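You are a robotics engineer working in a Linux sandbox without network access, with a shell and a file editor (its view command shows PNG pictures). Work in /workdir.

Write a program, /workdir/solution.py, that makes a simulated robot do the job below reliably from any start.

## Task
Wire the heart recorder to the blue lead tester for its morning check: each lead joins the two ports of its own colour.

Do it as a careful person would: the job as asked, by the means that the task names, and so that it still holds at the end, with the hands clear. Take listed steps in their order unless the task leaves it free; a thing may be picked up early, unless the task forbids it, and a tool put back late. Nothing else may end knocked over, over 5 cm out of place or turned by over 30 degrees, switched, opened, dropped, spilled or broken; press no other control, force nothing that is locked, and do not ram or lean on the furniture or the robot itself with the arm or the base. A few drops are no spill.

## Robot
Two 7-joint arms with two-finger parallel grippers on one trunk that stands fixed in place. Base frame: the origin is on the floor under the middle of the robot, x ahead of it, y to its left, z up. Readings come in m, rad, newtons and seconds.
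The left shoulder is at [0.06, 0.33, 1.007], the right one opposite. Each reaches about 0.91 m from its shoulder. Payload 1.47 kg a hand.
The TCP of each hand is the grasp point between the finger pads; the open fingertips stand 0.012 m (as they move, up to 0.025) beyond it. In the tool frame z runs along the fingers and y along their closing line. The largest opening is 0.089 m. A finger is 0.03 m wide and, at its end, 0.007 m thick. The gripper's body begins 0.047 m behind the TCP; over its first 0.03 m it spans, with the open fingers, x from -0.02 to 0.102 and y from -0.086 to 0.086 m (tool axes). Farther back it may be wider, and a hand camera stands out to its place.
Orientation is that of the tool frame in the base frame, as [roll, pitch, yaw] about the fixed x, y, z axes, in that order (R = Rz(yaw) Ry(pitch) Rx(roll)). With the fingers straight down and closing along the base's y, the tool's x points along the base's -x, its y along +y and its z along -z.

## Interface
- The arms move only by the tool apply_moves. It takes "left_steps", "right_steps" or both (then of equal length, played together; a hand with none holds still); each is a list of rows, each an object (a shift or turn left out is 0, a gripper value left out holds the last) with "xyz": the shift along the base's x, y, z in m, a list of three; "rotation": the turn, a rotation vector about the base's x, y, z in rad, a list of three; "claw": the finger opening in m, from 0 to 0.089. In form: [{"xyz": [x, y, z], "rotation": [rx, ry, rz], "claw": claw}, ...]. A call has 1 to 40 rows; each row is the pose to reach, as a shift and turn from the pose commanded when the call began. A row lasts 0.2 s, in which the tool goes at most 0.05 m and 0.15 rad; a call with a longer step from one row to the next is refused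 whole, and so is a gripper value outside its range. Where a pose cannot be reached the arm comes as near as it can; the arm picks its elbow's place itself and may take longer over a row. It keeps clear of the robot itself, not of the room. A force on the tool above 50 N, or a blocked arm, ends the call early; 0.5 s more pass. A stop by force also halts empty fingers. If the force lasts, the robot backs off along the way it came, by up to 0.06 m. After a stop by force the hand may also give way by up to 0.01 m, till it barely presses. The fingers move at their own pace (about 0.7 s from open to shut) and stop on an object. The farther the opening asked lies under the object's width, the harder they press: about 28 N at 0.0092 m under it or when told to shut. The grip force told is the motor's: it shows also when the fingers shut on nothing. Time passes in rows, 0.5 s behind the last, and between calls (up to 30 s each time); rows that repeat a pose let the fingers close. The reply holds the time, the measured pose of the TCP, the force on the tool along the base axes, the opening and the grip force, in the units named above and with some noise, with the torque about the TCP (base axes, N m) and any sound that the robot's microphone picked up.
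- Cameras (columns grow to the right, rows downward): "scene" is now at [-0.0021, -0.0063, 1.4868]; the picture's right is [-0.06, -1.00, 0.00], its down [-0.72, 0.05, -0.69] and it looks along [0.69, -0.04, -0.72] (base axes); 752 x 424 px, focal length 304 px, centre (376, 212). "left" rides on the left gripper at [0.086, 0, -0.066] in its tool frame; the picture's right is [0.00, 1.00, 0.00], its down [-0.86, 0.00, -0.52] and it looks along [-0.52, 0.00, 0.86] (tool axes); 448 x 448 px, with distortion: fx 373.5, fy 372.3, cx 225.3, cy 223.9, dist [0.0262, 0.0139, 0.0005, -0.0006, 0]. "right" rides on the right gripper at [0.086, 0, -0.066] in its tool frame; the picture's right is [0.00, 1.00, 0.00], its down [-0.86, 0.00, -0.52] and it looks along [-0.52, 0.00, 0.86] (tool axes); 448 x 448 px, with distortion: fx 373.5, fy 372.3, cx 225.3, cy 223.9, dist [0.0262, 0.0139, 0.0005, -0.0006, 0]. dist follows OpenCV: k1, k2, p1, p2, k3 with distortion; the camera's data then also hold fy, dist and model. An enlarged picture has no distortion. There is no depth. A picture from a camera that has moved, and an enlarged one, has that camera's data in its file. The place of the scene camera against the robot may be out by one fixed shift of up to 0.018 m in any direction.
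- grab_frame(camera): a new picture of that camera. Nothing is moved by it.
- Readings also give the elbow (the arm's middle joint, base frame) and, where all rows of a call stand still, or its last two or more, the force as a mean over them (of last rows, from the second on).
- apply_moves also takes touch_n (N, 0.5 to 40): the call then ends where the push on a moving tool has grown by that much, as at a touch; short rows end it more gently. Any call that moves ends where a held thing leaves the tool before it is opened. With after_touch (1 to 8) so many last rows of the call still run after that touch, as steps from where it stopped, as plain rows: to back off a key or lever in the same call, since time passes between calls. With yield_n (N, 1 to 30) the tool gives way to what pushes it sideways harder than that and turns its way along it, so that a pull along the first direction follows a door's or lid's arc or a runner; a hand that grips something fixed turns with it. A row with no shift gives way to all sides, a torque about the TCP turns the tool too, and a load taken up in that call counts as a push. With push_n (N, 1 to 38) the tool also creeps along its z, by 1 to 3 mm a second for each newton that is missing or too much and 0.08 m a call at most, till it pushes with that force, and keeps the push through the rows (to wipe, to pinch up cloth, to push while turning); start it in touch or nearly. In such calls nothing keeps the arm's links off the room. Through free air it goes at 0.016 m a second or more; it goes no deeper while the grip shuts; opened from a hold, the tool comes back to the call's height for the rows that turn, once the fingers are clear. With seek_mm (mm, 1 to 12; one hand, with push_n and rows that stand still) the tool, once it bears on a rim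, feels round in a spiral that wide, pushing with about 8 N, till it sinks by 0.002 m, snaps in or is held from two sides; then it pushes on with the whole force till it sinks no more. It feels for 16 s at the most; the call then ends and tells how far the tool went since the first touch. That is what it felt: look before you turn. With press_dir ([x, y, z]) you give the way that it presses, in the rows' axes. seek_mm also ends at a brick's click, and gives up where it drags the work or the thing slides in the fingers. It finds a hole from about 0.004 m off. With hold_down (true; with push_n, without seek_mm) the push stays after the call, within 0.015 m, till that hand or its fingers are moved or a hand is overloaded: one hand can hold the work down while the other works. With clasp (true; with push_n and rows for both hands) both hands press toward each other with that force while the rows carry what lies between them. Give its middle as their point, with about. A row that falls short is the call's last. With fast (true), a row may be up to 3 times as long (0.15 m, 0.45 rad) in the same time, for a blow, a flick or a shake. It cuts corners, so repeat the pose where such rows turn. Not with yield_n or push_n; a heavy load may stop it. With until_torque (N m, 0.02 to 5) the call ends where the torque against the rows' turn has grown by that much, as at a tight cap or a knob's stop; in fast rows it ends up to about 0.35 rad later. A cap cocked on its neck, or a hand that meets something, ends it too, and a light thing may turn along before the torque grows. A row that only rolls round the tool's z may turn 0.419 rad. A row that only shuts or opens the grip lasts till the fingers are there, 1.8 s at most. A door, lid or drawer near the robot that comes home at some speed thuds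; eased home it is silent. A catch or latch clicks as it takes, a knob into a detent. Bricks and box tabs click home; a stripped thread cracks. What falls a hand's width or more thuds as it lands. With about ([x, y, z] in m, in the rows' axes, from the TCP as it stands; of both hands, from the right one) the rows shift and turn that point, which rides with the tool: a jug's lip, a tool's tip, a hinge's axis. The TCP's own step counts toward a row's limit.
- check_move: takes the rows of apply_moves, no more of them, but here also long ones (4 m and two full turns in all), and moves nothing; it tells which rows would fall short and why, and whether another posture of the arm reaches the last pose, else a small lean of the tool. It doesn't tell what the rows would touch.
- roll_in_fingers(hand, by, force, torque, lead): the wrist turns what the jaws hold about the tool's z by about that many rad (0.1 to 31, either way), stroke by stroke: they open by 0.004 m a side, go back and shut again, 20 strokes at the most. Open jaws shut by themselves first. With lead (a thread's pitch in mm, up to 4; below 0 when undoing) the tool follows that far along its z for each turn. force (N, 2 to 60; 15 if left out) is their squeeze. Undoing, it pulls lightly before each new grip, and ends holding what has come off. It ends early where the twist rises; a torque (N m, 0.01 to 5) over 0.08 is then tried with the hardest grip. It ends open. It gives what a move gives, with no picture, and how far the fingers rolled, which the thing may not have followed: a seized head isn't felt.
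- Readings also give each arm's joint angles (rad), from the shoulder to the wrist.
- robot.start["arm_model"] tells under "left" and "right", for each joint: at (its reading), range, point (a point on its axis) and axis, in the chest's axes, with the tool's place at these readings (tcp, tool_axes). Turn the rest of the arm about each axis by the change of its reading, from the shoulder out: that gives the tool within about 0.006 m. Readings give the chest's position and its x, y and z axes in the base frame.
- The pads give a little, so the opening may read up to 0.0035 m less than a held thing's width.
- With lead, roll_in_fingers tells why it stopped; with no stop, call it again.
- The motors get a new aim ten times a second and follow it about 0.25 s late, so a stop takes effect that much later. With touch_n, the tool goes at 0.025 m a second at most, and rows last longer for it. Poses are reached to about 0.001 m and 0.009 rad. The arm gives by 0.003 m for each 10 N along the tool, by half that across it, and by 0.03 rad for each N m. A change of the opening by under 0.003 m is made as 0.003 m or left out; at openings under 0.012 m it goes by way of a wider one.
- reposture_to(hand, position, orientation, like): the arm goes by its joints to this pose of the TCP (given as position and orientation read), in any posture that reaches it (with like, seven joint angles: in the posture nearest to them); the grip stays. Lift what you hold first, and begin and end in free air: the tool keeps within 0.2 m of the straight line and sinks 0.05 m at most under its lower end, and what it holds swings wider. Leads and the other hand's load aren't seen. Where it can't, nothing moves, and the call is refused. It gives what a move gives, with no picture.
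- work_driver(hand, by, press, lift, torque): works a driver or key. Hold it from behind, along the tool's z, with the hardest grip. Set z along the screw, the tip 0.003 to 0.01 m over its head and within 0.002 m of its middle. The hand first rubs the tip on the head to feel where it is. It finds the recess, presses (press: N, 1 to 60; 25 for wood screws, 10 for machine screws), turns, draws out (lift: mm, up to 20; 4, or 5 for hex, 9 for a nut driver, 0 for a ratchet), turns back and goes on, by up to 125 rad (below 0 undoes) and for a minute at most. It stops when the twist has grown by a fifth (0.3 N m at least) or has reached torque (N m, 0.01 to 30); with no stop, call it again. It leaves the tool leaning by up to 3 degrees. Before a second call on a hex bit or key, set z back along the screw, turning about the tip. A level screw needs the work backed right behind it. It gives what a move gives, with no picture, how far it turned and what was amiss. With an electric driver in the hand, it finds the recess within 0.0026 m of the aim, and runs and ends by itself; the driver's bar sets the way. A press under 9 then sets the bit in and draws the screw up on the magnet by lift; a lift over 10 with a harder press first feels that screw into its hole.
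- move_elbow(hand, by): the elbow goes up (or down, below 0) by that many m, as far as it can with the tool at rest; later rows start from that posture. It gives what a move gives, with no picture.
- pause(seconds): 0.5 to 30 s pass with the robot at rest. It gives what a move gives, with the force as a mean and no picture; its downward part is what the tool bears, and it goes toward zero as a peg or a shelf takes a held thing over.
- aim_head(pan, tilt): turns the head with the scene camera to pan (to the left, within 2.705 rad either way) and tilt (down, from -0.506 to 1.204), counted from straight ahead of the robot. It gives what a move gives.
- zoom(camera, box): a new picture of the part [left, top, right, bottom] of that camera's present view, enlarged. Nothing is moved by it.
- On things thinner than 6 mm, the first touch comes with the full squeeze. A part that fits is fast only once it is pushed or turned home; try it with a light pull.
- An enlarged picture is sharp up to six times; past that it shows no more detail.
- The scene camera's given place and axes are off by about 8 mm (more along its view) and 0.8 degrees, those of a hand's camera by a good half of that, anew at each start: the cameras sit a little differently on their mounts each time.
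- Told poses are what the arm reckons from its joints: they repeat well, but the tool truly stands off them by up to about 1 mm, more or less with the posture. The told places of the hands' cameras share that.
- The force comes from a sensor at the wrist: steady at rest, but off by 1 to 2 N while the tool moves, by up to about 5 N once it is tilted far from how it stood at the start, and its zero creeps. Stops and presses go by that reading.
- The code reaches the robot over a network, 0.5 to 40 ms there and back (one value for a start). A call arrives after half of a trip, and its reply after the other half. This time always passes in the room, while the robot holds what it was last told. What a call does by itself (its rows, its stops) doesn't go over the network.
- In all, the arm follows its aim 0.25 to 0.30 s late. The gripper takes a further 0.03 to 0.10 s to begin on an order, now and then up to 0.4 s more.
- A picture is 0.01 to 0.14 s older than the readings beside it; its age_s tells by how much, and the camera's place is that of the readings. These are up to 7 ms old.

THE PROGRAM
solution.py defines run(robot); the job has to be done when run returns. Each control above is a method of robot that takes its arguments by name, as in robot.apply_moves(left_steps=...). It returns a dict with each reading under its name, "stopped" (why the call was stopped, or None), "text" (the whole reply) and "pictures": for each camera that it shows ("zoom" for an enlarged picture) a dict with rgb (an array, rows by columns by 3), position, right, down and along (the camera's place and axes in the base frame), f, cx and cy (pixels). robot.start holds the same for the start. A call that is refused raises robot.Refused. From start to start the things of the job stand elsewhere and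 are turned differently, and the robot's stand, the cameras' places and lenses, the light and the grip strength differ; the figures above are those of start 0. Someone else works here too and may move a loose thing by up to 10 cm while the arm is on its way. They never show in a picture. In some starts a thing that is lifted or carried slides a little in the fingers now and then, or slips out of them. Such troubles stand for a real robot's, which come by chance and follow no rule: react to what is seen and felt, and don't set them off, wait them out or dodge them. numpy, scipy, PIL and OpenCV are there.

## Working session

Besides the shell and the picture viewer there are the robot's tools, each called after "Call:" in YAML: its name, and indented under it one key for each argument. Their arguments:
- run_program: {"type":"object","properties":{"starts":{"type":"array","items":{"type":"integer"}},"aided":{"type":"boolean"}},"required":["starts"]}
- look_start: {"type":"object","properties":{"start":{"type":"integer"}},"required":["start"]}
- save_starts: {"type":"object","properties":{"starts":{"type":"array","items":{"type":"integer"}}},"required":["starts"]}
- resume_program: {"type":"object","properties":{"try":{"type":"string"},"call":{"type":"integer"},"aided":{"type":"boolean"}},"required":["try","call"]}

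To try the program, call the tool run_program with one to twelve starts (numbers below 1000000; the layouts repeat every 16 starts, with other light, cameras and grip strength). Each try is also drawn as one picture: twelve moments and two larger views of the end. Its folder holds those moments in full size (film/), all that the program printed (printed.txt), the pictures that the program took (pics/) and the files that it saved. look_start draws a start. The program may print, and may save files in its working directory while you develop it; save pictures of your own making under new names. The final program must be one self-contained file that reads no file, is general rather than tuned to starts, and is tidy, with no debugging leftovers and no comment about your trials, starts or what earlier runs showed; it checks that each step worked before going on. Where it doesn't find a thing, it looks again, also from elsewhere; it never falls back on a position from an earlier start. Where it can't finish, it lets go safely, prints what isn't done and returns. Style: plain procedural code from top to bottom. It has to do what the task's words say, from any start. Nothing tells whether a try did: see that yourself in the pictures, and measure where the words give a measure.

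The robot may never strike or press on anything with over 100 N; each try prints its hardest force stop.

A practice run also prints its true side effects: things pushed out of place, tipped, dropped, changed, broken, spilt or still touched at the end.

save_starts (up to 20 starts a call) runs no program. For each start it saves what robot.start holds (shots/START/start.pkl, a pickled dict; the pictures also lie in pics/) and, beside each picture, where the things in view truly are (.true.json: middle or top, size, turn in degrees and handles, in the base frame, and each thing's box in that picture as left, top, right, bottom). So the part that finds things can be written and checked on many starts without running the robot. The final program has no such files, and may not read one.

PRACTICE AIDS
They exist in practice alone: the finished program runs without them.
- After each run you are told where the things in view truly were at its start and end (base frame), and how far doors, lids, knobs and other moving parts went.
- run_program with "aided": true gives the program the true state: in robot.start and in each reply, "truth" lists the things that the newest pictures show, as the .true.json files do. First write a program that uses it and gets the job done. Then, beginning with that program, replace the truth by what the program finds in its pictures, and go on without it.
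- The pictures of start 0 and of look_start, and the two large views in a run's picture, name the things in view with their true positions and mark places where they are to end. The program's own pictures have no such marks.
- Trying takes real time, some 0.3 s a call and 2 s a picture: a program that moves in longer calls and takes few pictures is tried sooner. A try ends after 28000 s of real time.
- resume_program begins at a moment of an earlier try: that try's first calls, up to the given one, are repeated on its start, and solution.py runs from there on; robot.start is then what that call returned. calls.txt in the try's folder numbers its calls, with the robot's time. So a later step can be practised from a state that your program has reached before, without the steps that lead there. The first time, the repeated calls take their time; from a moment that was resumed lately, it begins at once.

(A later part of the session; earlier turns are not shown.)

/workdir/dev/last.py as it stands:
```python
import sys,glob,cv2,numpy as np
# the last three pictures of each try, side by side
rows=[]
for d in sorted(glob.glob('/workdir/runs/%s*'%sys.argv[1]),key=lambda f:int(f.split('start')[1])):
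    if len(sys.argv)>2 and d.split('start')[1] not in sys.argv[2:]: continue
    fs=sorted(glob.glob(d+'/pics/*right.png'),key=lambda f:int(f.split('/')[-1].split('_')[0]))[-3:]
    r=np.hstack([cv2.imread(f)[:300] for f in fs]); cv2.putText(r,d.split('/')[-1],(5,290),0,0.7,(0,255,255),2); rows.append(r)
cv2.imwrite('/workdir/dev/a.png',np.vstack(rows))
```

View /workdir/dev/a.png

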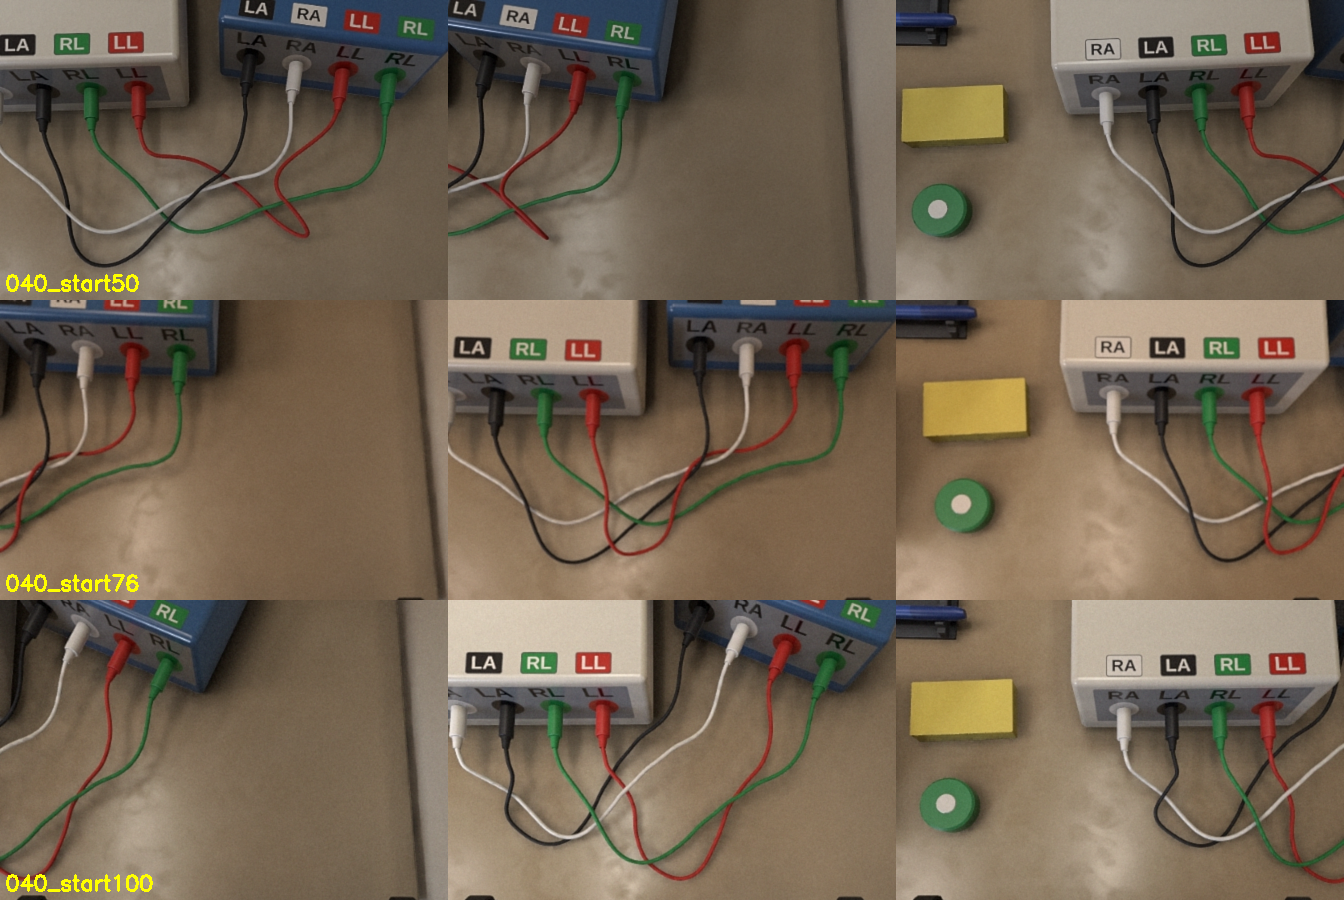

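Call:
run_program:
  starts: [67,53,70,71,56,89,58,59,61,62,116,92]

```text
start 67: the program ran to its end; ended at 1282 s after 629 calls; force stops 0; side effects: none; picture: runs/041_start67/film.png
truly, at the start (base frame, m): green lead middle [0.551, -0.2, 0.742]; green plug middle [0.544, -0.004, 0.746], turned 8.0 degrees; green plug middle [0.557, -0.396, 0.746], turned 8.0 degrees; white lead middle [0.582, -0.093, 0.742]; white plug middle [0.578, 0.103, 0.746], turned 7.0 degrees; white plug middle [0.585, -0.289, 0.746], turned 7.0 degrees; red lead middle [0.628, -0.075, 0.742]; red plug middle [0.626, 0.121, 0.746], turned 6.0 degrees; red plug middle [0.63, -0.271, 0.746], turned 7.0 degrees; black lead middle [0.658, -0.078, 0.742]; black plug middle [0.658, 0.118, 0.746], turned 5.0 degrees; black plug middle [0.658, -0.274, 0.746], turned 6.0 degrees
truly, at the end (base frame, m): green lead middle [0.615, -0.143, 0.771]; green plug middle [0.678, 0.004, 0.782], turned -92.0 degrees; green plug middle [0.695, -0.266, 0.782], turned 95.0 degrees; white lead middle [0.612, -0.051, 0.764]; white plug middle [0.682, 0.088, 0.782], turned -92.0 degrees; white plug middle [0.698, -0.182, 0.782], turned -101.0 degrees; red lead middle [0.609, -0.102, 0.761]; red plug middle [0.676, -0.038, 0.782], turned -86.0 degrees; red plug middle [0.697, -0.224, 0.782], turned 97.0 degrees; black lead middle [0.597, -0.066, 0.76]; black plug middle [0.68, 0.046, 0.782], turned -90.0 degrees; black plug middle [0.699, -0.14, 0.782], turned 90.0 degrees; lead tester middle [0.779, -0.205, 0.782], turned -92.0 degrees; small ward tablet middle [0.645, 0.405, 0.802], turned 180.0 degrees
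Done: each lead joins the two ports of its colour.

start 53: the program ran to its end; ended at 2022 s after 1006 calls; force stops 0; side effects: none; picture: runs/041_start53/film.png
truly, at the start (base frame, m): green lead middle [0.546, -0.093, 0.742]; green plug middle [0.553, 0.102, 0.746], turned 4.0 degrees; green plug middle [0.539, -0.289, 0.746], turned 4.0 degrees; white lead middle [0.578, -0.06, 0.742]; white plug middle [0.583, 0.136, 0.746], turned 4.0 degrees; white plug middle [0.573, -0.256, 0.746], turned 4.0 degrees; red lead middle [0.651, -0.21, 0.742]; red plug middle [0.614, -0.015, 0.746], turned 21.0 degrees; red plug middle [0.729, -0.39, 0.746], turned 22.0 degrees; black lead middle [0.637, -0.08, 0.743]; black plug middle [0.623, 0.117, 0.746], turned 7.0 degrees; black plug middle [0.636, -0.275, 0.746], turned 4.0 degrees; round tape measure middle [0.6, 0.23, 0.749], turned -90.0 degrees; rounds card middle [0.645, 0.328, 0.797], turned 180.0 degrees; thick memo pad middle [0.695, 0.223, 0.748], turned -87.0 degrees; small ward tablet middle [0.645, 0.405, 0.802], turned 180.0 degrees
truly, at the end (base frame, m): green lead middle [0.608, -0.136, 0.76]; green plug middle [0.69, 0.002, 0.782], turned -88.0 degrees; green plug middle [0.676, -0.272, 0.782], turned -171.0 degrees; white lead middle [0.616, -0.053, 0.759]; white plug middle [0.694, 0.086, 0.782], turned -89.0 degrees; white plug middle [0.682, -0.188, 0.782], turned -107.0 degrees; red lead middle [0.587, -0.144, 0.758]; red plug middle [0.687, -0.039, 0.782], turned -93.0 degrees; red plug middle [0.679, -0.23, 0.782], turned -95.0 degrees; black lead middle [0.613, -0.063, 0.761]; black plug middle [0.692, 0.044, 0.782], turned 86.0 degrees; black plug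 middle [0.685, -0.146, 0.782], turned -97.0 degrees; lead tester middle [0.762, -0.216, 0.783], turned -94.0 degrees; small ward tablet middle [0.645, 0.405, 0.802], turned 180.0 degrees
Done: each lead joins the two ports of its colour.

start 70: the program ran to its end; ended at 1163 s after 632 calls; force stops 0; side effects: none; picture: runs/041_start70/film.png
truly, at the start (base frame, m): green lead middle [0.534, -0.154, 0.742]; green plug middle [0.541, 0.042, 0.746], turned 4.0 degrees; green plug middle [0.527, -0.35, 0.746], turned 4.0 degrees; white lead middle [0.591, -0.043, 0.742]; white plug middle [0.61, 0.152, 0.746], turned 0.0 degrees; white plug middle [0.583, -0.239, 0.746], turned 2.0 degrees; red lead middle [0.612, -0.121, 0.742]; red plug middle [0.616, 0.077, 0.746], turned 0.0 degrees; red plug middle [0.581, -0.314, 0.746], turned -2.0 degrees; black lead middle [0.659, -0.07, 0.742]; black plug middle [0.664, 0.126, 0.746], turned 4.0 degrees; black plug middle [0.654, -0.266, 0.746], turned 5.0 degrees; round tape measure middle [0.6, 0.23, 0.749], turned -90.0 degrees; rounds card middle [0.645, 0.328, 0.797], turned 180.0 degrees; thick memo pad middle [0.695, 0.223, 0.748], turned -87.0 degrees; small ward tablet middle [0.645, 0.405, 0.802], turned 180.0 degrees
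truly, at the end (base frame, m): green lead middle [0.598, -0.122, 0.765]; green plug middle [0.686, 0.008, 0.782], turned -86.0 degrees; green plug middle [0.671, -0.249, 0.782], turned -98.0 degrees; white lead middle [0.594, -0.043, 0.765]; white plug middle [0.687, 0.092, 0.782], turned -83.0 degrees; white plug middle [0.671, -0.165, 0.782], turned -101.0 degrees; red lead middle [0.586, -0.11, 0.759]; red plug middle [0.686, -0.034, 0.782], turned -89.0 degrees; red plug middle [0.671, -0.207, 0.782], turned 109.0 degrees; black lead middle [0.584, -0.029, 0.759]; black plug middle [0.686, 0.05, 0.782], turned 88.0 degrees; black plug middle [0.671, -0.123, 0.782], turned -97.0 degrees; lead tester middle [0.753, -0.186, 0.783], turned -90.0 degrees; small ward tablet middle [0.645, 0.405, 0.802], turned 180.0 degrees
Done: each lead joins the two ports of its colour.

start 71: the program ran to its end; ended at 1779 s after 882 calls; force stops 0; side effects: none; picture: runs/041_start71/film.png
truly, at the start (base frame, m): green lead middle [0.536, -0.26, 0.742]; green plug middle [0.534, -0.064, 0.746], turned 6.0 degrees; green plug middle [0.538, -0.456, 0.746], turned 7.0 degrees; white lead middle [0.669, -0.251, 0.742]; white plug middle [0.682, -0.057, 0.746], turned 2.0 degrees; white plug middle [0.656, -0.445, 0.746], turned 3.0 degrees; red lead middle [0.618, -0.155, 0.742]; red plug middle [0.618, 0.041, 0.746], turned 6.0 degrees; red plug middle [0.617, -0.351, 0.746], turned 6.0 degrees; black lead middle [0.652, -0.181, 0.744]; black plug middle [0.648, 0.013, 0.746], turned -1.0 degrees; black plug middle [0.661, -0.375, 0.746], turned -175.0 degrees; round tape measure middle [0.6, 0.13, 0.749], turned -90.0 degrees; rounds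 card middle [0.645, 0.228, 0.797], turned 180.0 degrees; small ward tablet middle [0.645, 0.305, 0.802], turned 180.0 degrees; thick memo pad middle [0.695, 0.123, 0.748], turned -87.0 degrees
truly, at the end (base frame, m): green lead middle [0.608, -0.233, 0.769]; green plug middle [0.704, -0.102, 0.782], turned -86.0 degrees; green plug middle [0.676, -0.358, 0.782], turned 92.0 degrees; white lead middle [0.608, -0.151, 0.764]; white plug middle [0.702, -0.018, 0.782], turned -84.0 degrees; white plug middle [0.677, -0.274, 0.782], turned 92.0 degrees; red lead middle [0.61, -0.199, 0.761]; red plug middle [0.705, -0.144, 0.782], turned -83.0 degrees; red plug middle [0.676, -0.316, 0.782], turned 94.0 degrees; black lead middle [0.598, -0.162, 0.763]; black plug middle [0.703, -0.06, 0.782], turned -88.0 degrees; black plug middle [0.678, -0.232, 0.782], turned 90.0 degrees; lead tester middle [0.759, -0.297, 0.783], turned -91.0 degrees; orange clipboard pen flap middle [0.588, 0.51, 0.793], turned to 90.0 degrees (shut 0.0, open 91.0)
truly, parts that move: orange clipboard pen flap turns from 0 (shut) to 91 (open) degrees: 90 at the start, 90 to 90 on the way, 90 at the end
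Done: each lead joins the two ports of its colour.

start 56: the program ran to its end; ended at 1347 s after 666 calls; force stops 0; side effects: none; picture: runs/041_start56/film.png
truly, at the start (base frame, m): green lead middle [0.57, -0.369, 0.742]; green plug middle [0.559, -0.174, 0.746], turned 28.0 degrees; green plug middle [0.598, -0.566, 0.746], turned 4.0 degrees; white lead middle [0.615, -0.254, 0.742]; white plug middle [0.624, -0.06, 0.746], turned 5.0 degrees; white plug middle [0.608, -0.449, 0.746], turned 2.0 degrees; red lead middle [0.639, -0.24, 0.743]; red plug middle [0.589, -0.05, 0.746], turned -167.0 degrees; red plug middle [0.667, -0.433, 0.746], turned 9.0 degrees; black lead middle [0.704, -0.347, 0.742]; black plug middle [0.709, -0.152, 0.746], turned 4.0 degrees; black plug middle [0.7, -0.543, 0.746], turned 5.0 degrees; rounds card middle [0.695, 0.128, 0.797], turned 180.0 degrees; round tape measure middle [0.65, 0.03, 0.749], turned -90.0 degrees; small ward tablet middle [0.695, 0.205, 0.802], turned 180.0 degrees; desk file holder middle [0.695, 0.17, 0.76], turned -90.0 degrees
truly, at the end (base frame, m): green lead middle [0.654, -0.348, 0.763]; green plug middle [0.742, -0.208, 0.782], turned -66.0 degrees; white lead middle [0.657, -0.268, 0.763]; white plug middle [0.735, -0.124, 0.782], turned -76.0 degrees; red lead middle [0.658, -0.328, 0.76]; red plug middle [0.746, -0.25, 0.782], turned 97.0 degrees; black lead middle [0.651, -0.291, 0.758]; black plug middle [0.738, -0.166, 0.782], turned -84.0 degrees; round tape measure middle [0.65, 0.03, 0.749], turned -90.0 degrees; thick memo pad middle [0.745, 0.023, 0.748], turned -87.0 degrees; rounds card middle [0.695, 0.128, 0.797], turned 180.0 degrees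; heart recorder middle [0.872, -0.176, 0.783], turned -85.0 degrees; desk file holder middle [0.695, 0.17, 0.76], turned -90.0 degrees; small ward tablet middle [0.695, 0.205, 0.802], turned 180.0 degrees; chart marker middle [0.841, 0.095, 0.758], turned -90.0 degrees; orange clipboard pen flap middle [0.638, 0.41, 0.793], turned to 90.0 degrees (shut 0.0, open 91.0)
truly, parts that move: orange clipboard pen flap turns from 0 (shut) to 91 (open) degrees: 90 at the start, 90 to 90 on the way, 90 at the end
Done: each lead joins the two ports of its colour.

start 89: the program ran to its end; ended at 1409 s after 720 calls; force stops 0; side effects: none; picture: runs/041_start89/film.png
truly, at the start (base frame, m): green lead middle [0.606, -0.367, 0.742]; green plug middle [0.588, -0.172, 0.746], turned 11.0 degrees; green plug middle [0.624, -0.563, 0.746], turned 11.0 degrees; white lead middle [0.628, -0.238, 0.742]; white plug middle [0.626, -0.043, 0.746], turned 6.0 degrees; white plug middle [0.63, -0.435, 0.746], turned 6.0 degrees; red lead middle [0.707, -0.375, 0.755]; red plug middle [0.686, -0.19, 0.746], turned -162.0 degrees; red plug middle [0.689, -0.564, 0.746], turned -10.0 degrees; black lead middle [0.699, -0.292, 0.742]; black plug middle [0.701, -0.097, 0.746], turned 5.0 degrees; black plug middle [0.699, -0.487, 0.746], turned 6.0 degrees; round tape measure middle [0.65, 0.03, 0.749], turned -90.0 degrees; rounds card middle [0.695, 0.129, 0.797], turned -180.0 degrees; small ward tablet middle [0.695, 0.205, 0.802], turned -180.0 degrees; desk file holder middle [0.695, 0.17, 0.76], turned -90.0 degrees
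truly, at the end (base frame, m): green lead middle [0.652, -0.347, 0.759]; green plug middle [0.734, -0.21, 0.782], turned 55.0 degrees; white lead middle [0.649, -0.266, 0.758]; white plug middle [0.729, -0.127, 0.782], turned 10.0 degrees; red lead middle [0.634, -0.349, 0.762]; red plug middle [0.737, -0.252, 0.782], turned -94.0 degrees; black lead middle [0.645, -0.294, 0.764]; black plug middle [0.732, -0.169, 0.782], turned -77.0 degrees; round tape measure middle [0.65, 0.03, 0.749], turned -90.0 degrees; thick memo pad middle [0.745, 0.023, 0.748], turned -87.0 degrees; rounds card middle [0.695, 0.129, 0.797], turned -180.0 degrees; heart recorder middle [0.865, -0.182, 0.783], turned -87.0 degrees; desk file holder middle [0.695, 0.17, 0.76], turned -90.0 degrees; small ward tablet middle [0.695, 0.205, 0.802], turned -180.0 degrees; lead tester middle [0.802, -0.419, 0.783], turned -90.0 degrees; orange clipboard pen flap middle [0.637, 0.41, 0.793], turned to 90.0 degrees (shut 0.0, open 91.0)
truly, parts that move: orange clipboard pen flap turns from 0 (shut) to 91 (open) degrees: 90 at the start, 90 to 90 on the way, 90 at the end
Done: each lead joins the two ports of its colour.

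start 58: the program ran to its end; ended at 1346 s after 650 calls; force stops 0; side effects: none; picture: runs/041_start58/film.png
truly, at the start (base frame, m): green lead middle [0.534, -0.2, 0.742]; green plug middle [0.527, -0.004, 0.746], turned 8.0 degrees; green plug middle [0.541, -0.396, 0.746], turned 8.0 degrees; white lead middle [0.583, -0.188, 0.742]; white plug middle [0.577, 0.008, 0.746], turned 8.0 degrees; white plug middle [0.59, -0.384, 0.746], turned 8.0 degrees; red lead middle [0.628, -0.261, 0.742]; red plug middle [0.611, -0.066, 0.746], turned 11.0 degrees; red plug middle [0.644, -0.456, 0.746], turned 11.0 degrees; black lead middle [0.671, -0.176, 0.742]; black plug middle [0.685, 0.02, 0.746], turned 2.0 degrees; black plug middle [0.657, -0.371, 0.746], turned 2.0 degrees; round tape measure middle [0.6, 0.13, 0.749], turned -90.0 degrees; rounds card middle [0.645, 0.228, 0.797], turned 180.0 degrees; thick memo pad middle [0.695, 0.123, 0.748], turned -87.0 degrees; small ward tablet middle [0.645, 0.305, 0.802], turned 180.0 degrees
truly, at the end (base frame, m): green lead middle [0.632, -0.251, 0.768]; green plug middle [0.716, -0.106, 0.782], turned -73.0 degrees; green plug middle [0.706, -0.376, 0.782], turned 95.0 degrees; white lead middle [0.625, -0.167, 0.764]; white plug middle [0.705, -0.022, 0.781], turned -73.0 degrees; white plug middle [0.703, -0.292, 0.782], turned 100.0 degrees; red lead middle [0.62, -0.238, 0.76]; red plug middle [0.722, -0.147, 0.782], turned -81.0 degrees; red plug middle [0.704, -0.334, 0.782], turned 111.0 degrees; black lead middle [0.613, -0.16, 0.759]; black plug middle [0.71, -0.064, 0.782], turned -77.0 degrees; black plug middle [0.701, -0.25, 0.782], turned 94.0 degrees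; lead tester middle [0.786, -0.31, 0.783], turned -88.0 degrees; orange clipboard pen flap middle [0.588, 0.51, 0.793], turned to 90.0 degrees (shut 0.0, open 91.0)
truly, parts that move: orange clipboard pen flap turns from 0 (shut) to 91 (open) degrees: 90 at the start, 90 to 90 on the way, 90 at the end
Done: each lead joins the two ports of its colour.

start 59: the program ran to its end; ended at 1074 s after 517 calls; force stops 0; side effects: none; picture: runs/041_start59/film.png
truly, at the start (base frame, m): green lead middle [0.542, -0.287, 0.742]; green plug middle [0.537, -0.092, 0.746], turned 7.0 degrees; green plug middle [0.547, -0.483, 0.746], turned 7.0 degrees; white lead middle [0.583, -0.284, 0.742]; white plug middle [0.576, -0.089, 0.746], turned 8.0 degrees; white plug middle [0.589, -0.48, 0.746], turned 8.0 degrees; red lead middle [0.641, -0.296, 0.743]; red plug middle [0.642, -0.104, 0.746], turned 6.0 degrees; red plug middle [0.636, -0.491, 0.746], turned 15.0 degrees; black lead middle [0.655, -0.215, 0.743]; black plug middle [0.644, -0.022, 0.746], turned 11.0 degrees; black plug middle [0.659, -0.408, 0.746], turned -12.0 degrees; round tape measure middle [0.6, 0.08, 0.749], turned -90.0 degrees; rounds card middle [0.645, 0.178, 0.797], turned 180.0 degrees; thick memo pad middle [0.695, 0.073, 0.748], turned -87.0 degrees; small ward tablet middle [0.645, 0.255, 0.802], turned 180.0 degrees
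truly, at the end (base frame, m): green lead middle [0.629, -0.283, 0.764]; green plug middle [0.72, -0.162, 0.782], turned -77.0 degrees; green plug middle [0.713, -0.412, 0.782], turned -111.0 degrees; white lead middle [0.635, -0.209, 0.765]; white plug middle [0.709, -0.079, 0.782], turned -72.0 degrees; white plug middle [0.735, -0.33, 0.782], turned -114.0 degrees; red lead middle [0.64, -0.272, 0.761]; red plug middle [0.726, -0.204, 0.782], turned -81.0 degrees; red plug middle [0.724, -0.371, 0.782], turned -111.0 degrees; black lead middle [0.641, -0.203, 0.761]; black plug middle [0.714, -0.121, 0.782], turned -82.0 degrees; black plug middle [0.745, -0.29, 0.782], turned 77.0 degrees; lead tester middle [0.808, -0.372, 0.782], turned -105.0 degrees; orange clipboard pen flap middle [0.588, 0.46, 0.793], turned to 90.0 degrees (shut 0.0, open 91.0)
truly, parts that move: orange clipboard pen flap turns from 0 (shut) to 91 (open) degrees: 90 at the start, 90 to 90 on the way, 90 at the end
Done: each lead joins the two ports of its colour.

start 61: the program ran to its end; ended at 1163 s after 606 calls; force stops 0; side effects: none; picture: runs/041_start61/film.png
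truly, at the start (base frame, m): green lead middle [0.523, -0.066, 0.742]; green plug middle [0.523, 0.13, 0.746], turned 6.0 degrees; green plug middle [0.524, -0.262, 0.746], turned 6.0 degrees; white lead middle [0.575, -0.115, 0.742]; white plug middle [0.564, 0.081, 0.746], turned 3.0 degrees; white plug middle [0.59, -0.311, 0.746], turned 10.0 degrees; red lead middle [0.639, -0.148, 0.743]; red plug middle [0.635, 0.048, 0.746], turned 5.0 degrees; red plug middle [0.64, -0.343, 0.746], turned 5.0 degrees; black lead middle [0.61, -0.031, 0.742]; black plug middle [0.561, 0.159, 0.746], turned 21.0 degrees; black plug middle [0.654, -0.222, 0.746], turned 119.0 degrees; round tape measure middle [0.6, 0.23, 0.749], turned -90.0 degrees; rounds card middle [0.645, 0.328, 0.797], turned 180.0 degrees; lead tester middle [0.758, -0.218, 0.782], turned -90.0 degrees
truly, at the end (base frame, m): green lead middle [0.606, -0.151, 0.767]; green plug middle [0.695, -0.01, 0.782], turned -76.0 degrees; green plug middle [0.676, -0.281, 0.782], turned 98.0 degrees; white lead middle [0.6, -0.072, 0.765]; white plug middle [0.683, 0.073, 0.782], turned -76.0 degrees; white plug middle [0.676, -0.197, 0.782], turned 95.0 degrees; red lead middle [0.593, -0.167, 0.763]; red plug middle [0.701, -0.052, 0.782], turned -81.0 degrees; red plug middle [0.676, -0.239, 0.782], turned -91.0 degrees; black lead middle [0.591, -0.058, 0.759]; black plug middle [0.689, 0.031, 0.782], turned 95.0 degrees; black plug middle [0.676, -0.155, 0.782], turned 96.0 degrees; lead tester middle [0.758, -0.218, 0.783], turned -90.0 degrees; small ward tablet middle [0.645, 0.405, 0.802], turned 180.0 degrees
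Done: each lead joins the two ports of its colour.

start 62: the program ran to its end; ended at 1933 s after 1045 calls; force stops 0; side effects: none; picture: runs/041_start62/film.png
truly, at the start (base frame, m): green lead middle [0.527, -0.082, 0.742]; green plug middle [0.53, 0.114, 0.746], turned 5.0 degrees; green plug middle [0.523, -0.278, 0.746], turned 5.0 degrees; white lead middle [0.579, -0.13, 0.743]; white plug middle [0.58, 0.064, 0.746], turned -1.0 degrees; white plug middle [0.583, -0.325, 0.746], turned 152.0 degrees; red lead middle [0.598, -0.04, 0.742]; red plug middle [0.58, 0.154, 0.746], turned 9.0 degrees; red plug middle [0.612, -0.235, 0.746], turned 7.0 degrees; black lead middle [0.658, -0.072, 0.742]; black plug middle [0.667, 0.124, 0.746], turned 3.0 degrees; black plug middle [0.65, -0.268, 0.746], turned 3.0 degrees; lead tester middle [0.776, -0.215, 0.782], turned -95.0 degrees; round tape measure middle [0.6, 0.23, 0.749], turned -90.0 degrees
truly, at the end (base frame, m): green lead middle [0.616, -0.132, 0.759]; green plug middle [0.686, 0.008, 0.782], turned -78.0 degrees; green plug middle [0.689, -0.27, 0.782], turned -99.0 degrees; white lead middle [0.623, -0.056, 0.768]; white plug middle [0.691, 0.092, 0.782], turned -37.0 degrees; white plug middle [0.697, -0.187, 0.782], turned -115.0 degrees; red lead middle [0.596, -0.123, 0.757]; red plug middle [0.683, -0.034, 0.782], turned -83.0 degrees; red plug middle [0.693, -0.229, 0.782], turned 109.0 degrees; black lead middle [0.6, -0.06, 0.767]; black plug middle [0.689, 0.05, 0.782], turned 87.0 degrees; black plug middle [0.7, -0.145, 0.782], turned 87.0 degrees; lead tester middle [0.776, -0.215, 0.783], turned -95.0 degrees; small ward tablet middle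 [0.645, 0.405, 0.802], turned -180.0 degrees
Done: each lead joins the two ports of its colour.

start 116: the program ran to its end; ended at 1689 s after 842 calls; force stops 0; side effects: none; picture: runs/041_start116/film.png
truly, at the start (base frame, m): green lead middle [0.561, -0.173, 0.742]; green plug middle [0.55, 0.023, 0.746], turned 9.0 degrees; green plug middle [0.572, -0.369, 0.746], turned 10.0 degrees; white lead middle [0.565, 0.006, 0.742]; white plug middle [0.534, 0.2, 0.746], turned 12.0 degrees; white plug middle [0.582, -0.189, 0.746], turned 13.0 degrees; red lead middle [0.656, -0.163, 0.743]; red plug middle [0.629, 0.031, 0.746], turned 12.0 degrees; red plug middle [0.663, -0.357, 0.746], turned 14.0 degrees; black lead middle [0.619, -0.027, 0.743]; black plug middle [0.59, 0.159, 0.746], turned 16.0 degrees; black plug middle [0.634, -0.216, 0.746], turned -5.0 degrees; round tape measure middle [0.6, 0.23, 0.749], turned -90.0 degrees
truly, at the end (base frame, m): green lead middle [0.606, -0.133, 0.761]; green plug middle [0.67, -0.016, 0.782], turned -84.0 degrees; white lead middle [0.625, -0.058, 0.764]; white plug middle [0.669, 0.068, 0.782], turned 66.0 degrees; white plug middle [0.747, -0.181, 0.782], turned -114.0 degrees; red lead middle [0.667, -0.13, 0.764]; red plug middle [0.67, -0.058, 0.782], turned -88.0 degrees; black lead middle [0.637, -0.041, 0.758]; black plug middle [0.669, 0.026, 0.782], turned 115.0 degrees; black plug middle [0.765, -0.143, 0.782], turned -115.0 degrees; round tape measure middle [0.6, 0.23, 0.749], turned -90.0 degrees; thick memo pad middle [0.695, 0.223, 0.748], turned -87.0 degrees; rounds card middle [0.645, 0.328, 0.797], turned 180.0 degrees; heart recorder middle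 [0.802, 0.007, 0.783], turned -89.0 degrees; desk file holder middle [0.645, 0.37, 0.76], turned -90.0 degrees; small ward tablet middle [0.645, 0.405, 0.802], turned 180.0 degrees
Done: each lead joins the two ports of its colour.

start 92: the program ran to its end; ended at 1121 s after 573 calls; force stops 0; side effects: none; picture: runs/041_start92/film.png
truly, at the start (base frame, m): green lead middle [0.571, -0.2, 0.744]; green plug middle [0.542, -0.013, 0.749], turned -34.0 degrees; green plug middle [0.59, -0.392, 0.746], turned 45.0 degrees; white lead middle [0.553, -0.09, 0.743]; white plug middle [0.552, 0.105, 0.746], turned 21.0 degrees; white plug middle [0.563, -0.286, 0.746], turned 7.0 degrees; red lead middle [0.625, -0.074, 0.742]; red plug middle [0.624, 0.122, 0.746], turned 6.0 degrees; red plug middle [0.626, -0.27, 0.746], turned 6.0 degrees; black lead middle [0.658, -0.078, 0.742]; black plug middle [0.658, 0.118, 0.746], turned 5.0 degrees; black plug middle [0.658, -0.274, 0.746], turned 6.0 degrees; round tape measure middle [0.6, 0.23, 0.749], turned -90.0 degrees; rounds card middle [0.645, 0.328, 0.797], turned 180.0 degrees
truly, at the end (base frame, m): green lead middle [0.623, -0.135, 0.764]; green plug middle [0.68, 0.006, 0.782], turned -89.0 degrees; white lead middle [0.625, -0.05, 0.758]; white plug middle [0.682, 0.09, 0.782], turned -86.0 degrees; red lead middle [0.617, -0.107, 0.761]; red plug middle [0.679, -0.036, 0.782], turned 85.0 degrees; black lead middle [0.607, -0.051, 0.759]; black plug middle [0.681, 0.048, 0.782], turned -90.0 degrees; round tape measure middle [0.6, 0.23, 0.749], turned -90.0 degrees; thick memo pad middle [0.695, 0.223, 0.748], turned -87.0 degrees; rounds card middle [0.645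, 0.328, 0.797], turned 180.0 degrees; heart recorder middle [0.812, 0.025, 0.783], turned -91.0 degrees; desk file holder middle [0.645, 0.37, 0.76], turned -90.0 degrees; small ward tablet middle [0.645, 0.405, 0.802], turned 180.0 degrees; chart marker middle [0.791, 0.295, 0.758], turned -90.0 degrees
Done: each lead joins the two ports of its colour.
```

```bash
cd /workdir && python3 dev/sum.py 041 | grep -v "high hop" | grep -v " OK$" | cut -c1-230; python3 dev/last.py 041 56 89 116 92
```

```text
== 041_start53
   black 0.636,-0.272  #41 s.71 h-87 tw24 c5/9 z2.8 loose g12.4 LAY (0.616,-0.286 h-70) z4.3
   red   0.729,-0.388  #69 s.73 h-72 tw62 CABLE-LOW(0.710,-0.350) c0/24 z-0.1 loose g2.4 LAY (0.529,-0.319 h-20) z-0.5
     !! NOSNAP recorder red push now 13.0
   RESEAT #421 R >0.9 * ~3.6 ~4.1
     !! detour #478 [0.584, -0.1557, 0.9301] [0.584, -0.0757, 0.9301]
   black 0.694,0.048  #450 s.38 h103 tw-81 CABLE(0.643,-0.088) c0/52 z0.1 loose g2.0 LAY (0.599,-0.150 h22) z3.0
     !! big tuck #510 3 [0.5776, -0.1098, 0.8251] [0.52, 0.38, -0.01, 2.06, 2.25, 0.0, -2.26] [0.28, 0.39, -0.0, 2.4, -0.45, -0.36, 0.24]
     !! detour #520 [0.5634, -0.1178, 0.9301] [0.5634, -0.0378, 0.9301]
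   black 0.688,0.018  #488 s.38 h57 tw31 CABLE(0.602,-0.068) c1/48 z0.0 loose g2.0 LAY (0.578,-0.110 h29) z0.8
   black 0.662,-0.006  #531 s.72 h52 tw2 CABLE(0.620,-0.059) c3/27 z0.2 loose g3.6 LAY (0.598,0.020 h62) NOCARRY z6.2
   black 0.648,-0.004  #562 s.80 h57 tw-2 CABLE(0.617,-0.046) c4/24 z7.2 None g0.0
   black 0.652,0.002  #587 s.81 h55 tw-3 CABLE(0.618,-0.042) c4/40 z5.1 None g0.0
     !! big tuck #630 3 [0.5865, -0.0877, 0.8251] [0.65, 0.41, -0.12, 2.06, 1.98, 0.07, -1.98] [0.23, 0.42, 0.08, 2.33, -0.47, -0.32, 0.22]
     !! #641 ROOM -0.041 apply_moves [-0.53, 0.14, 0.97, 2.39, 0.13, -0.01, -0.31]
     !! big tuck #641 2 [0.5729, -0.0963, 0.9301] [-0.53, 0.14, 0.97, 2.39, 0.13, -0.01, -0.31] [1.07, 0.12, -0.56, 2.3, 1.03, 0.09, -1.03]
   black 0.656,0.002  #612 s.69 h57 tw40 CABLE(0.570,-0.125) c0/49 z-0.0 loose g2.4 LAY (0.587,-0.088 h32) z-0.8
     survey 6
     !! big tuck #686 3 [0.5801, -0.1629, 0.8251] [0.52, 0.35, -0.12, 2.1, 2.44, 0.01, -2.38] [0.37, 0.35, -0.17, 2.46, -0.41, -0.39, 0.3]
     !! detour #696 [0.5651, -0.1692, 0.9301] [0.5651, -0.1292, 0.9301]
     !! #697 ROOM -0.038 apply_moves [-0.46, 0.04, 0.77, 2.46, -0.43, -0.05, 0.36]
   black 0.688,0.025  #666 s.43 h61 tw2 CABLE(0.604,-0.081) c0/49 z-0.1 loose g2.4 LAY (0.580,-0.163 h21) zNone
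     !! HAUL stopped [0.5284, -0.1921, 0.8251] 0.0768 F0 [1.8, 1.3, -1.4] | STOP ho0.133 dj0.13 F[3.6, 2.7, -1.4]
   black 0.657,-0.047  #706 s.34 h25 tw-21 CABLE(0.573,-0.092) c2/31 z-0.1 loose g2.8 LAY (0.528,-0.192 h4) NOCARRY z6.8
   black 0.651,-0.055  #744 s.70 h13 tw13 CABLE(0.592,-0.080) c5/24 z-0.3 loose g3.2 LAY (0.585,0.034 h37) NOCARRY z5.4
   black 0.649,-0.058  #778 s.66 h9 tw18 CABLE(0.624,-0.067) c2/35 z4.3 loose g2.4 LAY (0.612,0.055 h37) z0.5
     END t=2022.4 calls=1006 real=4115 cpu=158
== 041_start56
   black 0.700,-0.542  #46 s.66 h-90 tw-8 c0/9 z0.9 loose g12.3 LAY (0.632,-0.552 h-93) z12.0
   black 0.724,-0.116  #141 s.82 h42 tw10 CABLE(0.703,-0.136) c1/16 z-0.2 loose g2.9 LAY (0.653,-0.108 h44) z0.7
   red   0.673,-0.480  #415 s.73 h-112 tw-32 c0/11 z1.4 loose g12.3 LAY (0.636,-0.492 h-93) z12.2
   white 0.608,-0.448  #446 s.75 h-91 tw0 c4/4 z3.5 loose g12.3 LAY (0.618,-0.421 h-93) z4.2
     END t=1346.9 calls=666 real=2394 cpu=91
== 041_start58
     !! big tuck #20 2 [0.5762, -0.3295, 0.928] [-1.99, 0.11, 1.88, 2.55, -0.53, -0.06, 0.33] [1.86, 0.14, -1.72, 2.44, 1.25, 0.07, -1.11]
   black 0.657,-0.369  #45 s.74 h-93 tw40 c0/10 z1.1 loose g12.3 LAY (0.612,-0.333 h-62) z6.5
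   black 0.615,-0.333  #75 s.73 h-63 tw0 c4/4 z3.6 loose g12.3 LAY (0.650,-0.351 h-62) z1.2
   black 0.690,0.008  #344 s.83 h71 tw-9 CABLE-LOW(0.680,-0.019) c0/18 z-0.5 loose g2.1 LAY (0.620,0.011 h47) zNone
   red   0.606,-0.059  #438 s.74 h60 tw0 c2/2 z2.5 loose g12.3 LAY (0.630,-0.059 h47) z3.1
     END t=1346.2 calls=650 real=2263 cpu=91
== 041_start59
     END t=1073.7 calls=517 real=1925 cpu=64
== 041_start61
   red   0.641,-0.342  #42 s.76 h-88 tw-8 c0/9 z0.5 loose g12.4 LAY (0.556,-0.353 h-90) z11.2
   black 0.655,-0.220  #72 s.71 h-75 tw24 c0/12 z0.4 loose g12.4 LAY (0.622,-0.234 h-65) z6.0
   green 0.524,-0.260  #216 s.82 h-89 tw0 c4/4 z3.3 loose g12.4 LAY (0.586,-0.323 h-90) z4.1
     !! big tuck #437 2 [0.5863, -0.0188, 0.8248] [-0.1, 0.74, 0.95, 2.0, 1.27, -0.53, -1.56] [0.38, 0.48, 0.17, 2.23, 0.1, -0.26, -0.18]
     END t=1163.2 calls=606 real=2053 cpu=86
== 041_start62
   black 0.650,-0.267  #40 s.66 h-92 tw40 c0/9 z1.1 loose g11.9 LAY (0.616,-0.289 h-44) z5.4
     !! big tuck #377 2 [0.567, 0.012, 0.8247] [0.1, 0.59, 0.7, 2.07, 1.14, -0.31, -1.36] [0.33, 0.49, 0.24, 2.23, -0.04, -0.26, -0.15]
     !! #447 ROOM -0.042 apply_moves [-0.13, 0.42, 0.47, 2.22, -0.85, -0.14, 0.42]
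     !! big tuck #447 2 [0.5857, -0.0509, 0.8615] [-0.13, 0.42, 0.47, 2.22, -0.85, -0.14, 0.42] [-0.09, 0.4, 0.64, 2.27, 0.44, -0.15, -0.73]
   black 0.684,0.088  #426 s.76 h80 tw-40 CABLE-LOW(0.620,-0.022) c0/37 z-0.4 loose g2.6 LAY (0.556,-0.083 h13) NOCARRY z6.3
     survey 6
   black 0.690,0.083  #475 s.42 h73 tw-40 CABLE(0.614,-0.047) c3/40 z3.7 loose g3.3 LAY (0.549,-0.108 h11) NOCARRY z7.3
     survey 6
     !! #539 ROOM -0.036 apply_moves [-0.22, 0.7, 0.82, 2.2, 0.68, -0.34, -1.17]
     !! #541 ROOM -0.035 apply_moves [-0.21, 0.75, 0.81, 2.19, 0.66, -0.39, -1.16]
     !! #544 ROOM -0.035 apply_moves [-0.21, 0.75, 0.81, 2.19, 0.66, -0.39, -1.16]
     !! #545 ROOM -0.043 apply_moves [-0.28, 0.64, 0.86, 2.28, 0.67, -0.35, -1.13]
   black 0.687,0.075  #527 s.42 h70 tw-30 CABLE(0.594,-0.058) c4/43 z4.3 None g0.0
     survey 6
     !! HAUL stopped [0.5839, -0.1727, 0.8254] 0.3745 F0 [-0.1, 0.4, -1.0] | STOP ho-0.002 dj-1.00 F[1.2, 2.2, -1.1]
   black 0.688,0.077  #572 s.41 h75 tw-11 CABLE(0.588,-0.071) c0/51 z-0.4 loose g2.6 LAY (0.584,-0.173 h21) NOCARRY z6.9
     survey 6
   black 0.687,0.059  #624 s.41 h78 tw-57 CABLE-LOW(0.626,-0.041) c8/44 z2.9 loose g2.0 LAY (0.541,-0.103 h21) NOCARRY zNone
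     !! #678 ROOM -0.036 apply_moves [-0.22, 0.65, 0.8, 2.22, 0.6, -0.27, -1.1]
   black 0.691,0.067  #659 s.39 h71 tw-27 CABLE(0.603,-0.039) c5/40 z4.5 None g0.3
   black 0.692,0.069  #690 s.43 h70 tw-34 CABLE(0.607,-0.032) c5/81 z2.7 None g0.0
   black 0.692,0.070  #721 s.40 h67 tw-13 CABLE(0.596,-0.040) c5/68 z2.9 None g0.0
   black 0.692,0.071  #752 s.38 h67 tw-50 CABLE-LOW(0.620,-0.021) c1/50 z4.6 None g0.0
   black 0.692,0.072  #785 s.40 h67 tw19 CABLE(0.585,-0.094) c2/55 z1.5 loose g2.3 LAY (0.585,-0.159 h86) z2.7
     !! big tuck #842 2 [0.6154, 0.0962, 0.8254] [1.36, 0.89, -0.77, 1.69, -0.03, 0.3, 1.04] [0.92, 0.72, -0.23, 1.62, -0.87, 0.46, 1.57]
     !! big tuck #898 2 [0.561, -0.0886, 0.9304] [-0.24, 0.08, 0.73, 2.31, 0.97, 0.18, -1.23] [1.34, 0.11, -0.87, 2.28, 1.2, 0.28, -1.37]
   black 0.672,0.033  #882 s.51 h60 tw-16 CABLE(0.576,-0.074) c2/38 z2.7 None g0.0
     !! big tuck #927 3 [0.5601, -0.1892, 0.8254] [0.47, 0.27, -0.11, 2.23, 2.31, 0.08, -2.34] [0.45, 0.33, -0.39, 2.5, -0.75, -0.47, 0.5]
     !! big tuck #938 3 [0.545, -0.1964, 0.9304] [0.75, 0.1, -0.76, 2.21, -2.08, -0.38, 1.82] [2.48, 0.15, -2.11, 2.47, 1.27, 0.14, -1.23]
   black 0.671,0.032  #908 s.81 h59 tw13 CABLE(0.564,-0.087) c0/38 z-0.3 loose g2.6 LAY (0.560,-0.189 h24) z-0.6
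     !! #956 ROOM -0.036 apply_moves [-0.18, 0.73, 0.72, 2.08, 0.74, -0.3, -1.19]
     !! #957 ROOM -0.039 apply_moves [-0.19, 0.79, 0.73, 2.07, 0.7, -0.34, -1.19]
     !! #958 ROOM -0.039 apply_moves [-0.19, 0.79, 0.73, 2.07, 0.7, -0.34, -1.18]
     !! #959 ROOM -0.038 apply_moves [-0.18, 0.78, 0.72, 2.07, 0.71, -0.33, -1.18]
     !! #960 ROOM -0.050 apply_moves [-0.25, 0.77, 0.78, 2.14, 0.68, -0.36, -1.18]
   black 0.657,-0.063  #949 s.72 h51 tw-15 CABLE(0.638,-0.084) c0/15 z-0.3 loose g6.9 LAY (0.588,0.062 h36) zNone
     END t=1932.7 calls=1045 real=3370 cpu=171
== 041_start67
   black 0.660,-0.270  #45 s.79 h-88 tw40 c0/10 z1.4 loose g11.6 LAY (0.583,-0.334 h-42) z6.7
   black 0.616,0.007 ASIDE #378 s.74 h39 tw0 c1/1 z0.3 firm g12.2 LAY (0.604,0.075 h62) z1.1
   green 0.526,-0.001  #408 s.85 h75 tw0 c6/6 z3.7 loose g12.2 LAY (0.579,0.016 h62) z4.5
     END t=1281.8 calls=629 real=2370 cpu=83
== 041_start70
   black 0.654,-0.266  #43 s.67 h-90 tw36 CABLE-LOW(0.652,-0.233) c0/21 z-0.2 loose g2.0 LAY (0.551,-0.248 h-90) zNone
   white 0.583,-0.237  #132 s.65 h-94 tw0 c5/5 z3.6 loose g12.3 LAY (0.558,-0.253 h-90) z4.3
   red   0.616,0.072  #337 s.70 h80 tw0 c4/4 z3.6 None g2.0
   red   0.612,0.093  #419 s.76 h58 tw0 c6/6 z3.4 loose g12.3 LAY (0.556,0.074 h64) z4.1
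     END t=1163.0 calls=632 real=1969 cpu=90
== 041_start71
   black 0.661,-0.371  #46 s.78 h-86 tw40 CABLE(0.652,-0.315) c0/23 z0.3 None g0.8
     !! big tuck #89 2 [0.5771, -0.3587, 0.8698] [1.08, 0.25, -1.1, 2.36, -1.07, 0.29, 1.77] [1.41, 0.56, -1.35, 2.47, -0.09, 0.08, 1.03]
   black 0.677,-0.365  #70 s.41 h-71 tw23 CABLE-LOW(0.661,-0.328) c2/23 z0.2 loose g2.0 LAY (0.577,-0.359 h-41) z-0.3
   white 0.657,-0.443  #105 s.68 h-93 tw0 c0/8 z0.4 loose g12.3 LAY (0.566,-0.426 h-66) z11.6
     !! #407 apply_moves [0.672, -0.0488, 0.789] [1.9, 2.4, -2.0] 0.0 stopped in row 2 (right hand): the held thing left the tool; the commanded pose is now the measured one ['stopped in row 2 (right hand): the held thing left the
   white 0.695,-0.044  #383 s.43 h46 tw-40 c0/14 z0.7 loose g11.5 LAY (0.569,0.023 h41) NOCARRY
   white 0.687,-0.053  #542 s.76 h40 tw-1 CABLE(0.636,-0.106) c1/27 z2.9 None g0.0
     !! HAUL stopped [0.5339, -0.1543, 0.8398] 0.1635 F0 [5.3, -0.2, -3.0] | STOP ho0.172 dj0.26 F[4.6, 0.8, -2.2]
   white 0.688,-0.053  #568 s.81 h41 tw-32 CABLE(0.618,-0.114) c4/31 z0.8 loose g2.8 LAY (0.534,-0.154 h9) NOCARRY z4.4
   black 0.662,-0.074  #602 s.71 h32 tw10 CABLE(0.637,-0.093) c6/26 z1.8 loose g2.5 LAY (0.619,-0.039 h41) z-0.3
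     !! detour #663 [0.5223, -0.2216, 0.9298] [0.5223, -0.1816, 0.9298]
   white 0.689,-0.070  #632 s.41 h26 tw-20 CABLE(0.583,-0.120) c3/33 z3.4 loose g2.8 LAY (0.538,-0.220 h6) zNone
   white 0.605,-0.146  #673 s.70 h24 tw0 c12/11 z6.3 loose g11.5 LAY (0.592,0.023 h41) z6.8
     !! HAUL stopped [0.6159, -0.0363, 0.8248] 0.7292 F0 [1.7, 1.3, -1.2] | STOP ho0.053 dj0.15 F[3.1, -0.5, -1.6]
     !! big tuck #729 2 [0.5845, -0.1283, 0.9298] [-0.91, 0.26, 1.24, 2.39, -0.14, 0.01, -0.23] [1.07, 0.11, -0.65, 2.28, 1.15, 0.19, -1.24]
   black 0.602,-0.126  #705 s.50 h32 tw0 c4/4 z3.1 loose g12.3 LAY (0.616,-0.036 h41) NOCARRY z8.3
     !! #751 ROOM -0.036 apply_moves [-0.65, 0.79, 1.02, 2.38, 0.56, -0.34, -1.38]
     !! #752 ROOM -0.035 apply_moves [-0.65, 0.78, 1.02, 2.38, 0.56, -0.33, -1.37]
     !! #753 ROOM -0.035 apply_moves [-0.65, 0.78, 1.02, 2.38, 0.56, -0.33, -1.37]
     !! #754 ROOM -0.046 apply_moves [-0.72, 0.78, 1.06, 2.43, 0.54, -0.34, -1.37]
     !! big tuck #765 2 [0.5661, -0.0611, 0.9298] [-0.65, 0.26, 1.12, 2.35, -0.06, 0.0, -0.3] [0.63, 0.12, -0.08, 2.26, 1.0, 0.15, -1.14]
   black 0.612,-0.118  #739 s.72 h23 tw23 CABLE(0.570,-0.143) c1/18 z0.1 loose g2.5 LAY (0.578,-0.050 h41) z-0.6
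     END t=1779.2 calls=882 real=3069 cpu=132
== 041_start89
     !! big tuck #18 2 [0.5847, -0.3788, 0.9261] [-1.76, 0.1, 1.59, 2.52, -0.38, -0.07, 0.18] [1.5, 0.1, -1.47, 2.42, 1.15, 0.05, -1.06]
   black 0.701,-0.484  #49 s.72 h-89 tw39 CABLE-LOW(0.698,-0.452) c2/21 z-0.8 loose g3.2 LAY (0.638,-0.484 h-39) z-0.9
   white 0.634,-0.425  #266 s.43 h-93 tw0 c4/4 z9.3 None g18.7
   red   0.670,-0.209  #293 s.77 h51 tw0 c3/3 z2.6 loose g12.2 LAY (0.648,-0.197 h43) z3.3
   red   0.658,-0.189  #323 s.83 h43 tw0 c3/3 z3.4 loose g12.2 LAY (0.648,-0.168 h68) z4.0
     !! big tuck #547 2 [0.6581, -0.2144, 0.8263] [0.2, 0.53, 0.23, 2.06, 1.22, -0.33, -1.01] [0.49, 0.48, -0.26, 2.24, 0.16, -0.26, 0.08]
   white 0.632,-0.433  #588 s.68 h-80 tw15 CABLE(0.621,-0.400) c0/16 z-0.8 loose g2.5 LAY (0.602,-0.340 h-64) z1.3
   white 0.609,-0.382  #619 s.73 h-80 tw0 c4/4 z2.8 loose g12.2 LAY (0.607,-0.436 h-89) z3.1
     END t=1408.9 calls=720 real=2482 cpu=102
== 041_start92
   black 0.658,0.116  #41 s.76 h90 tw-40 c3/17 z2.1 loose g12.5 LAY (0.566,0.157 h38) z9.4
     !! big tuck #88 2 [0.59, -0.0044, 0.825] [0.18, 0.67, 0.68, 1.94, 1.34, -0.48, -1.38] [0.74, 0.51, -0.19, 2.19, -0.02, -0.24, 0.17]
     END t=1121.4 calls=573 real=2172 cpu=69
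== 041_start116
     survey 6
   red   0.630,0.029  #58 s.78 h102 tw-156 c0/22 z0.8 loose g12.4 LAY (0.542,-0.041 h-89) z3.3
     survey 6
     !! big tuck #129 3 [0.5812, -0.0598, 0.8254] [0.58, 0.47, 0.01, 1.92, 2.42, -0.08, -2.37] [0.44, 0.42, 0.01, 2.33, -0.11, -0.3, 0.06]
     survey 6
     !! big tuck #206 2 [0.5719, -0.0114, 0.8255] [0.18, 0.51, 0.51, 2.0, 1.64, -0.07, -1.93] [-0.08, 0.55, 0.71, 2.22, 0.49, -0.22, -0.91]
     survey 6
   red   0.669,-0.349  #462 s.66 h-108 tw0 c0/8 z0.7 loose g12.4 LAY (0.623,-0.294 h-114) z11.5
   red   0.693,-0.297  #560 s.63 h-132 tw-8 c0/11 z0.9 loose g12.4 LAY (0.627,-0.285 h-114) z10.8
   red   0.628,-0.287  #589 s.73 h-151 tw0 c0/8 z0.6 loose g12.4 LAY (0.593,-0.270 h-114) z10.9
   red   0.595,-0.273  #621 s.69 h-157 tw0 c0/8 z0.4 loose g12.4 LAY (0.611,-0.267 h-114) z11.1
   red   0.605,-0.279  #654 s.78 h-154 tw0 c0/8 z0.4 loose g12.4 LAY (0.590,-0.258 h-114) z11.9
   red   0.590,-0.264  #686 s.71 h-160 tw38 CABLE(0.619,-0.255) c0/17 z0.7 loose g1.6 LAY (0.604,-0.226 h-114) z0.0
     END t=1689.3 calls=842 real=3057 cpu=159
```

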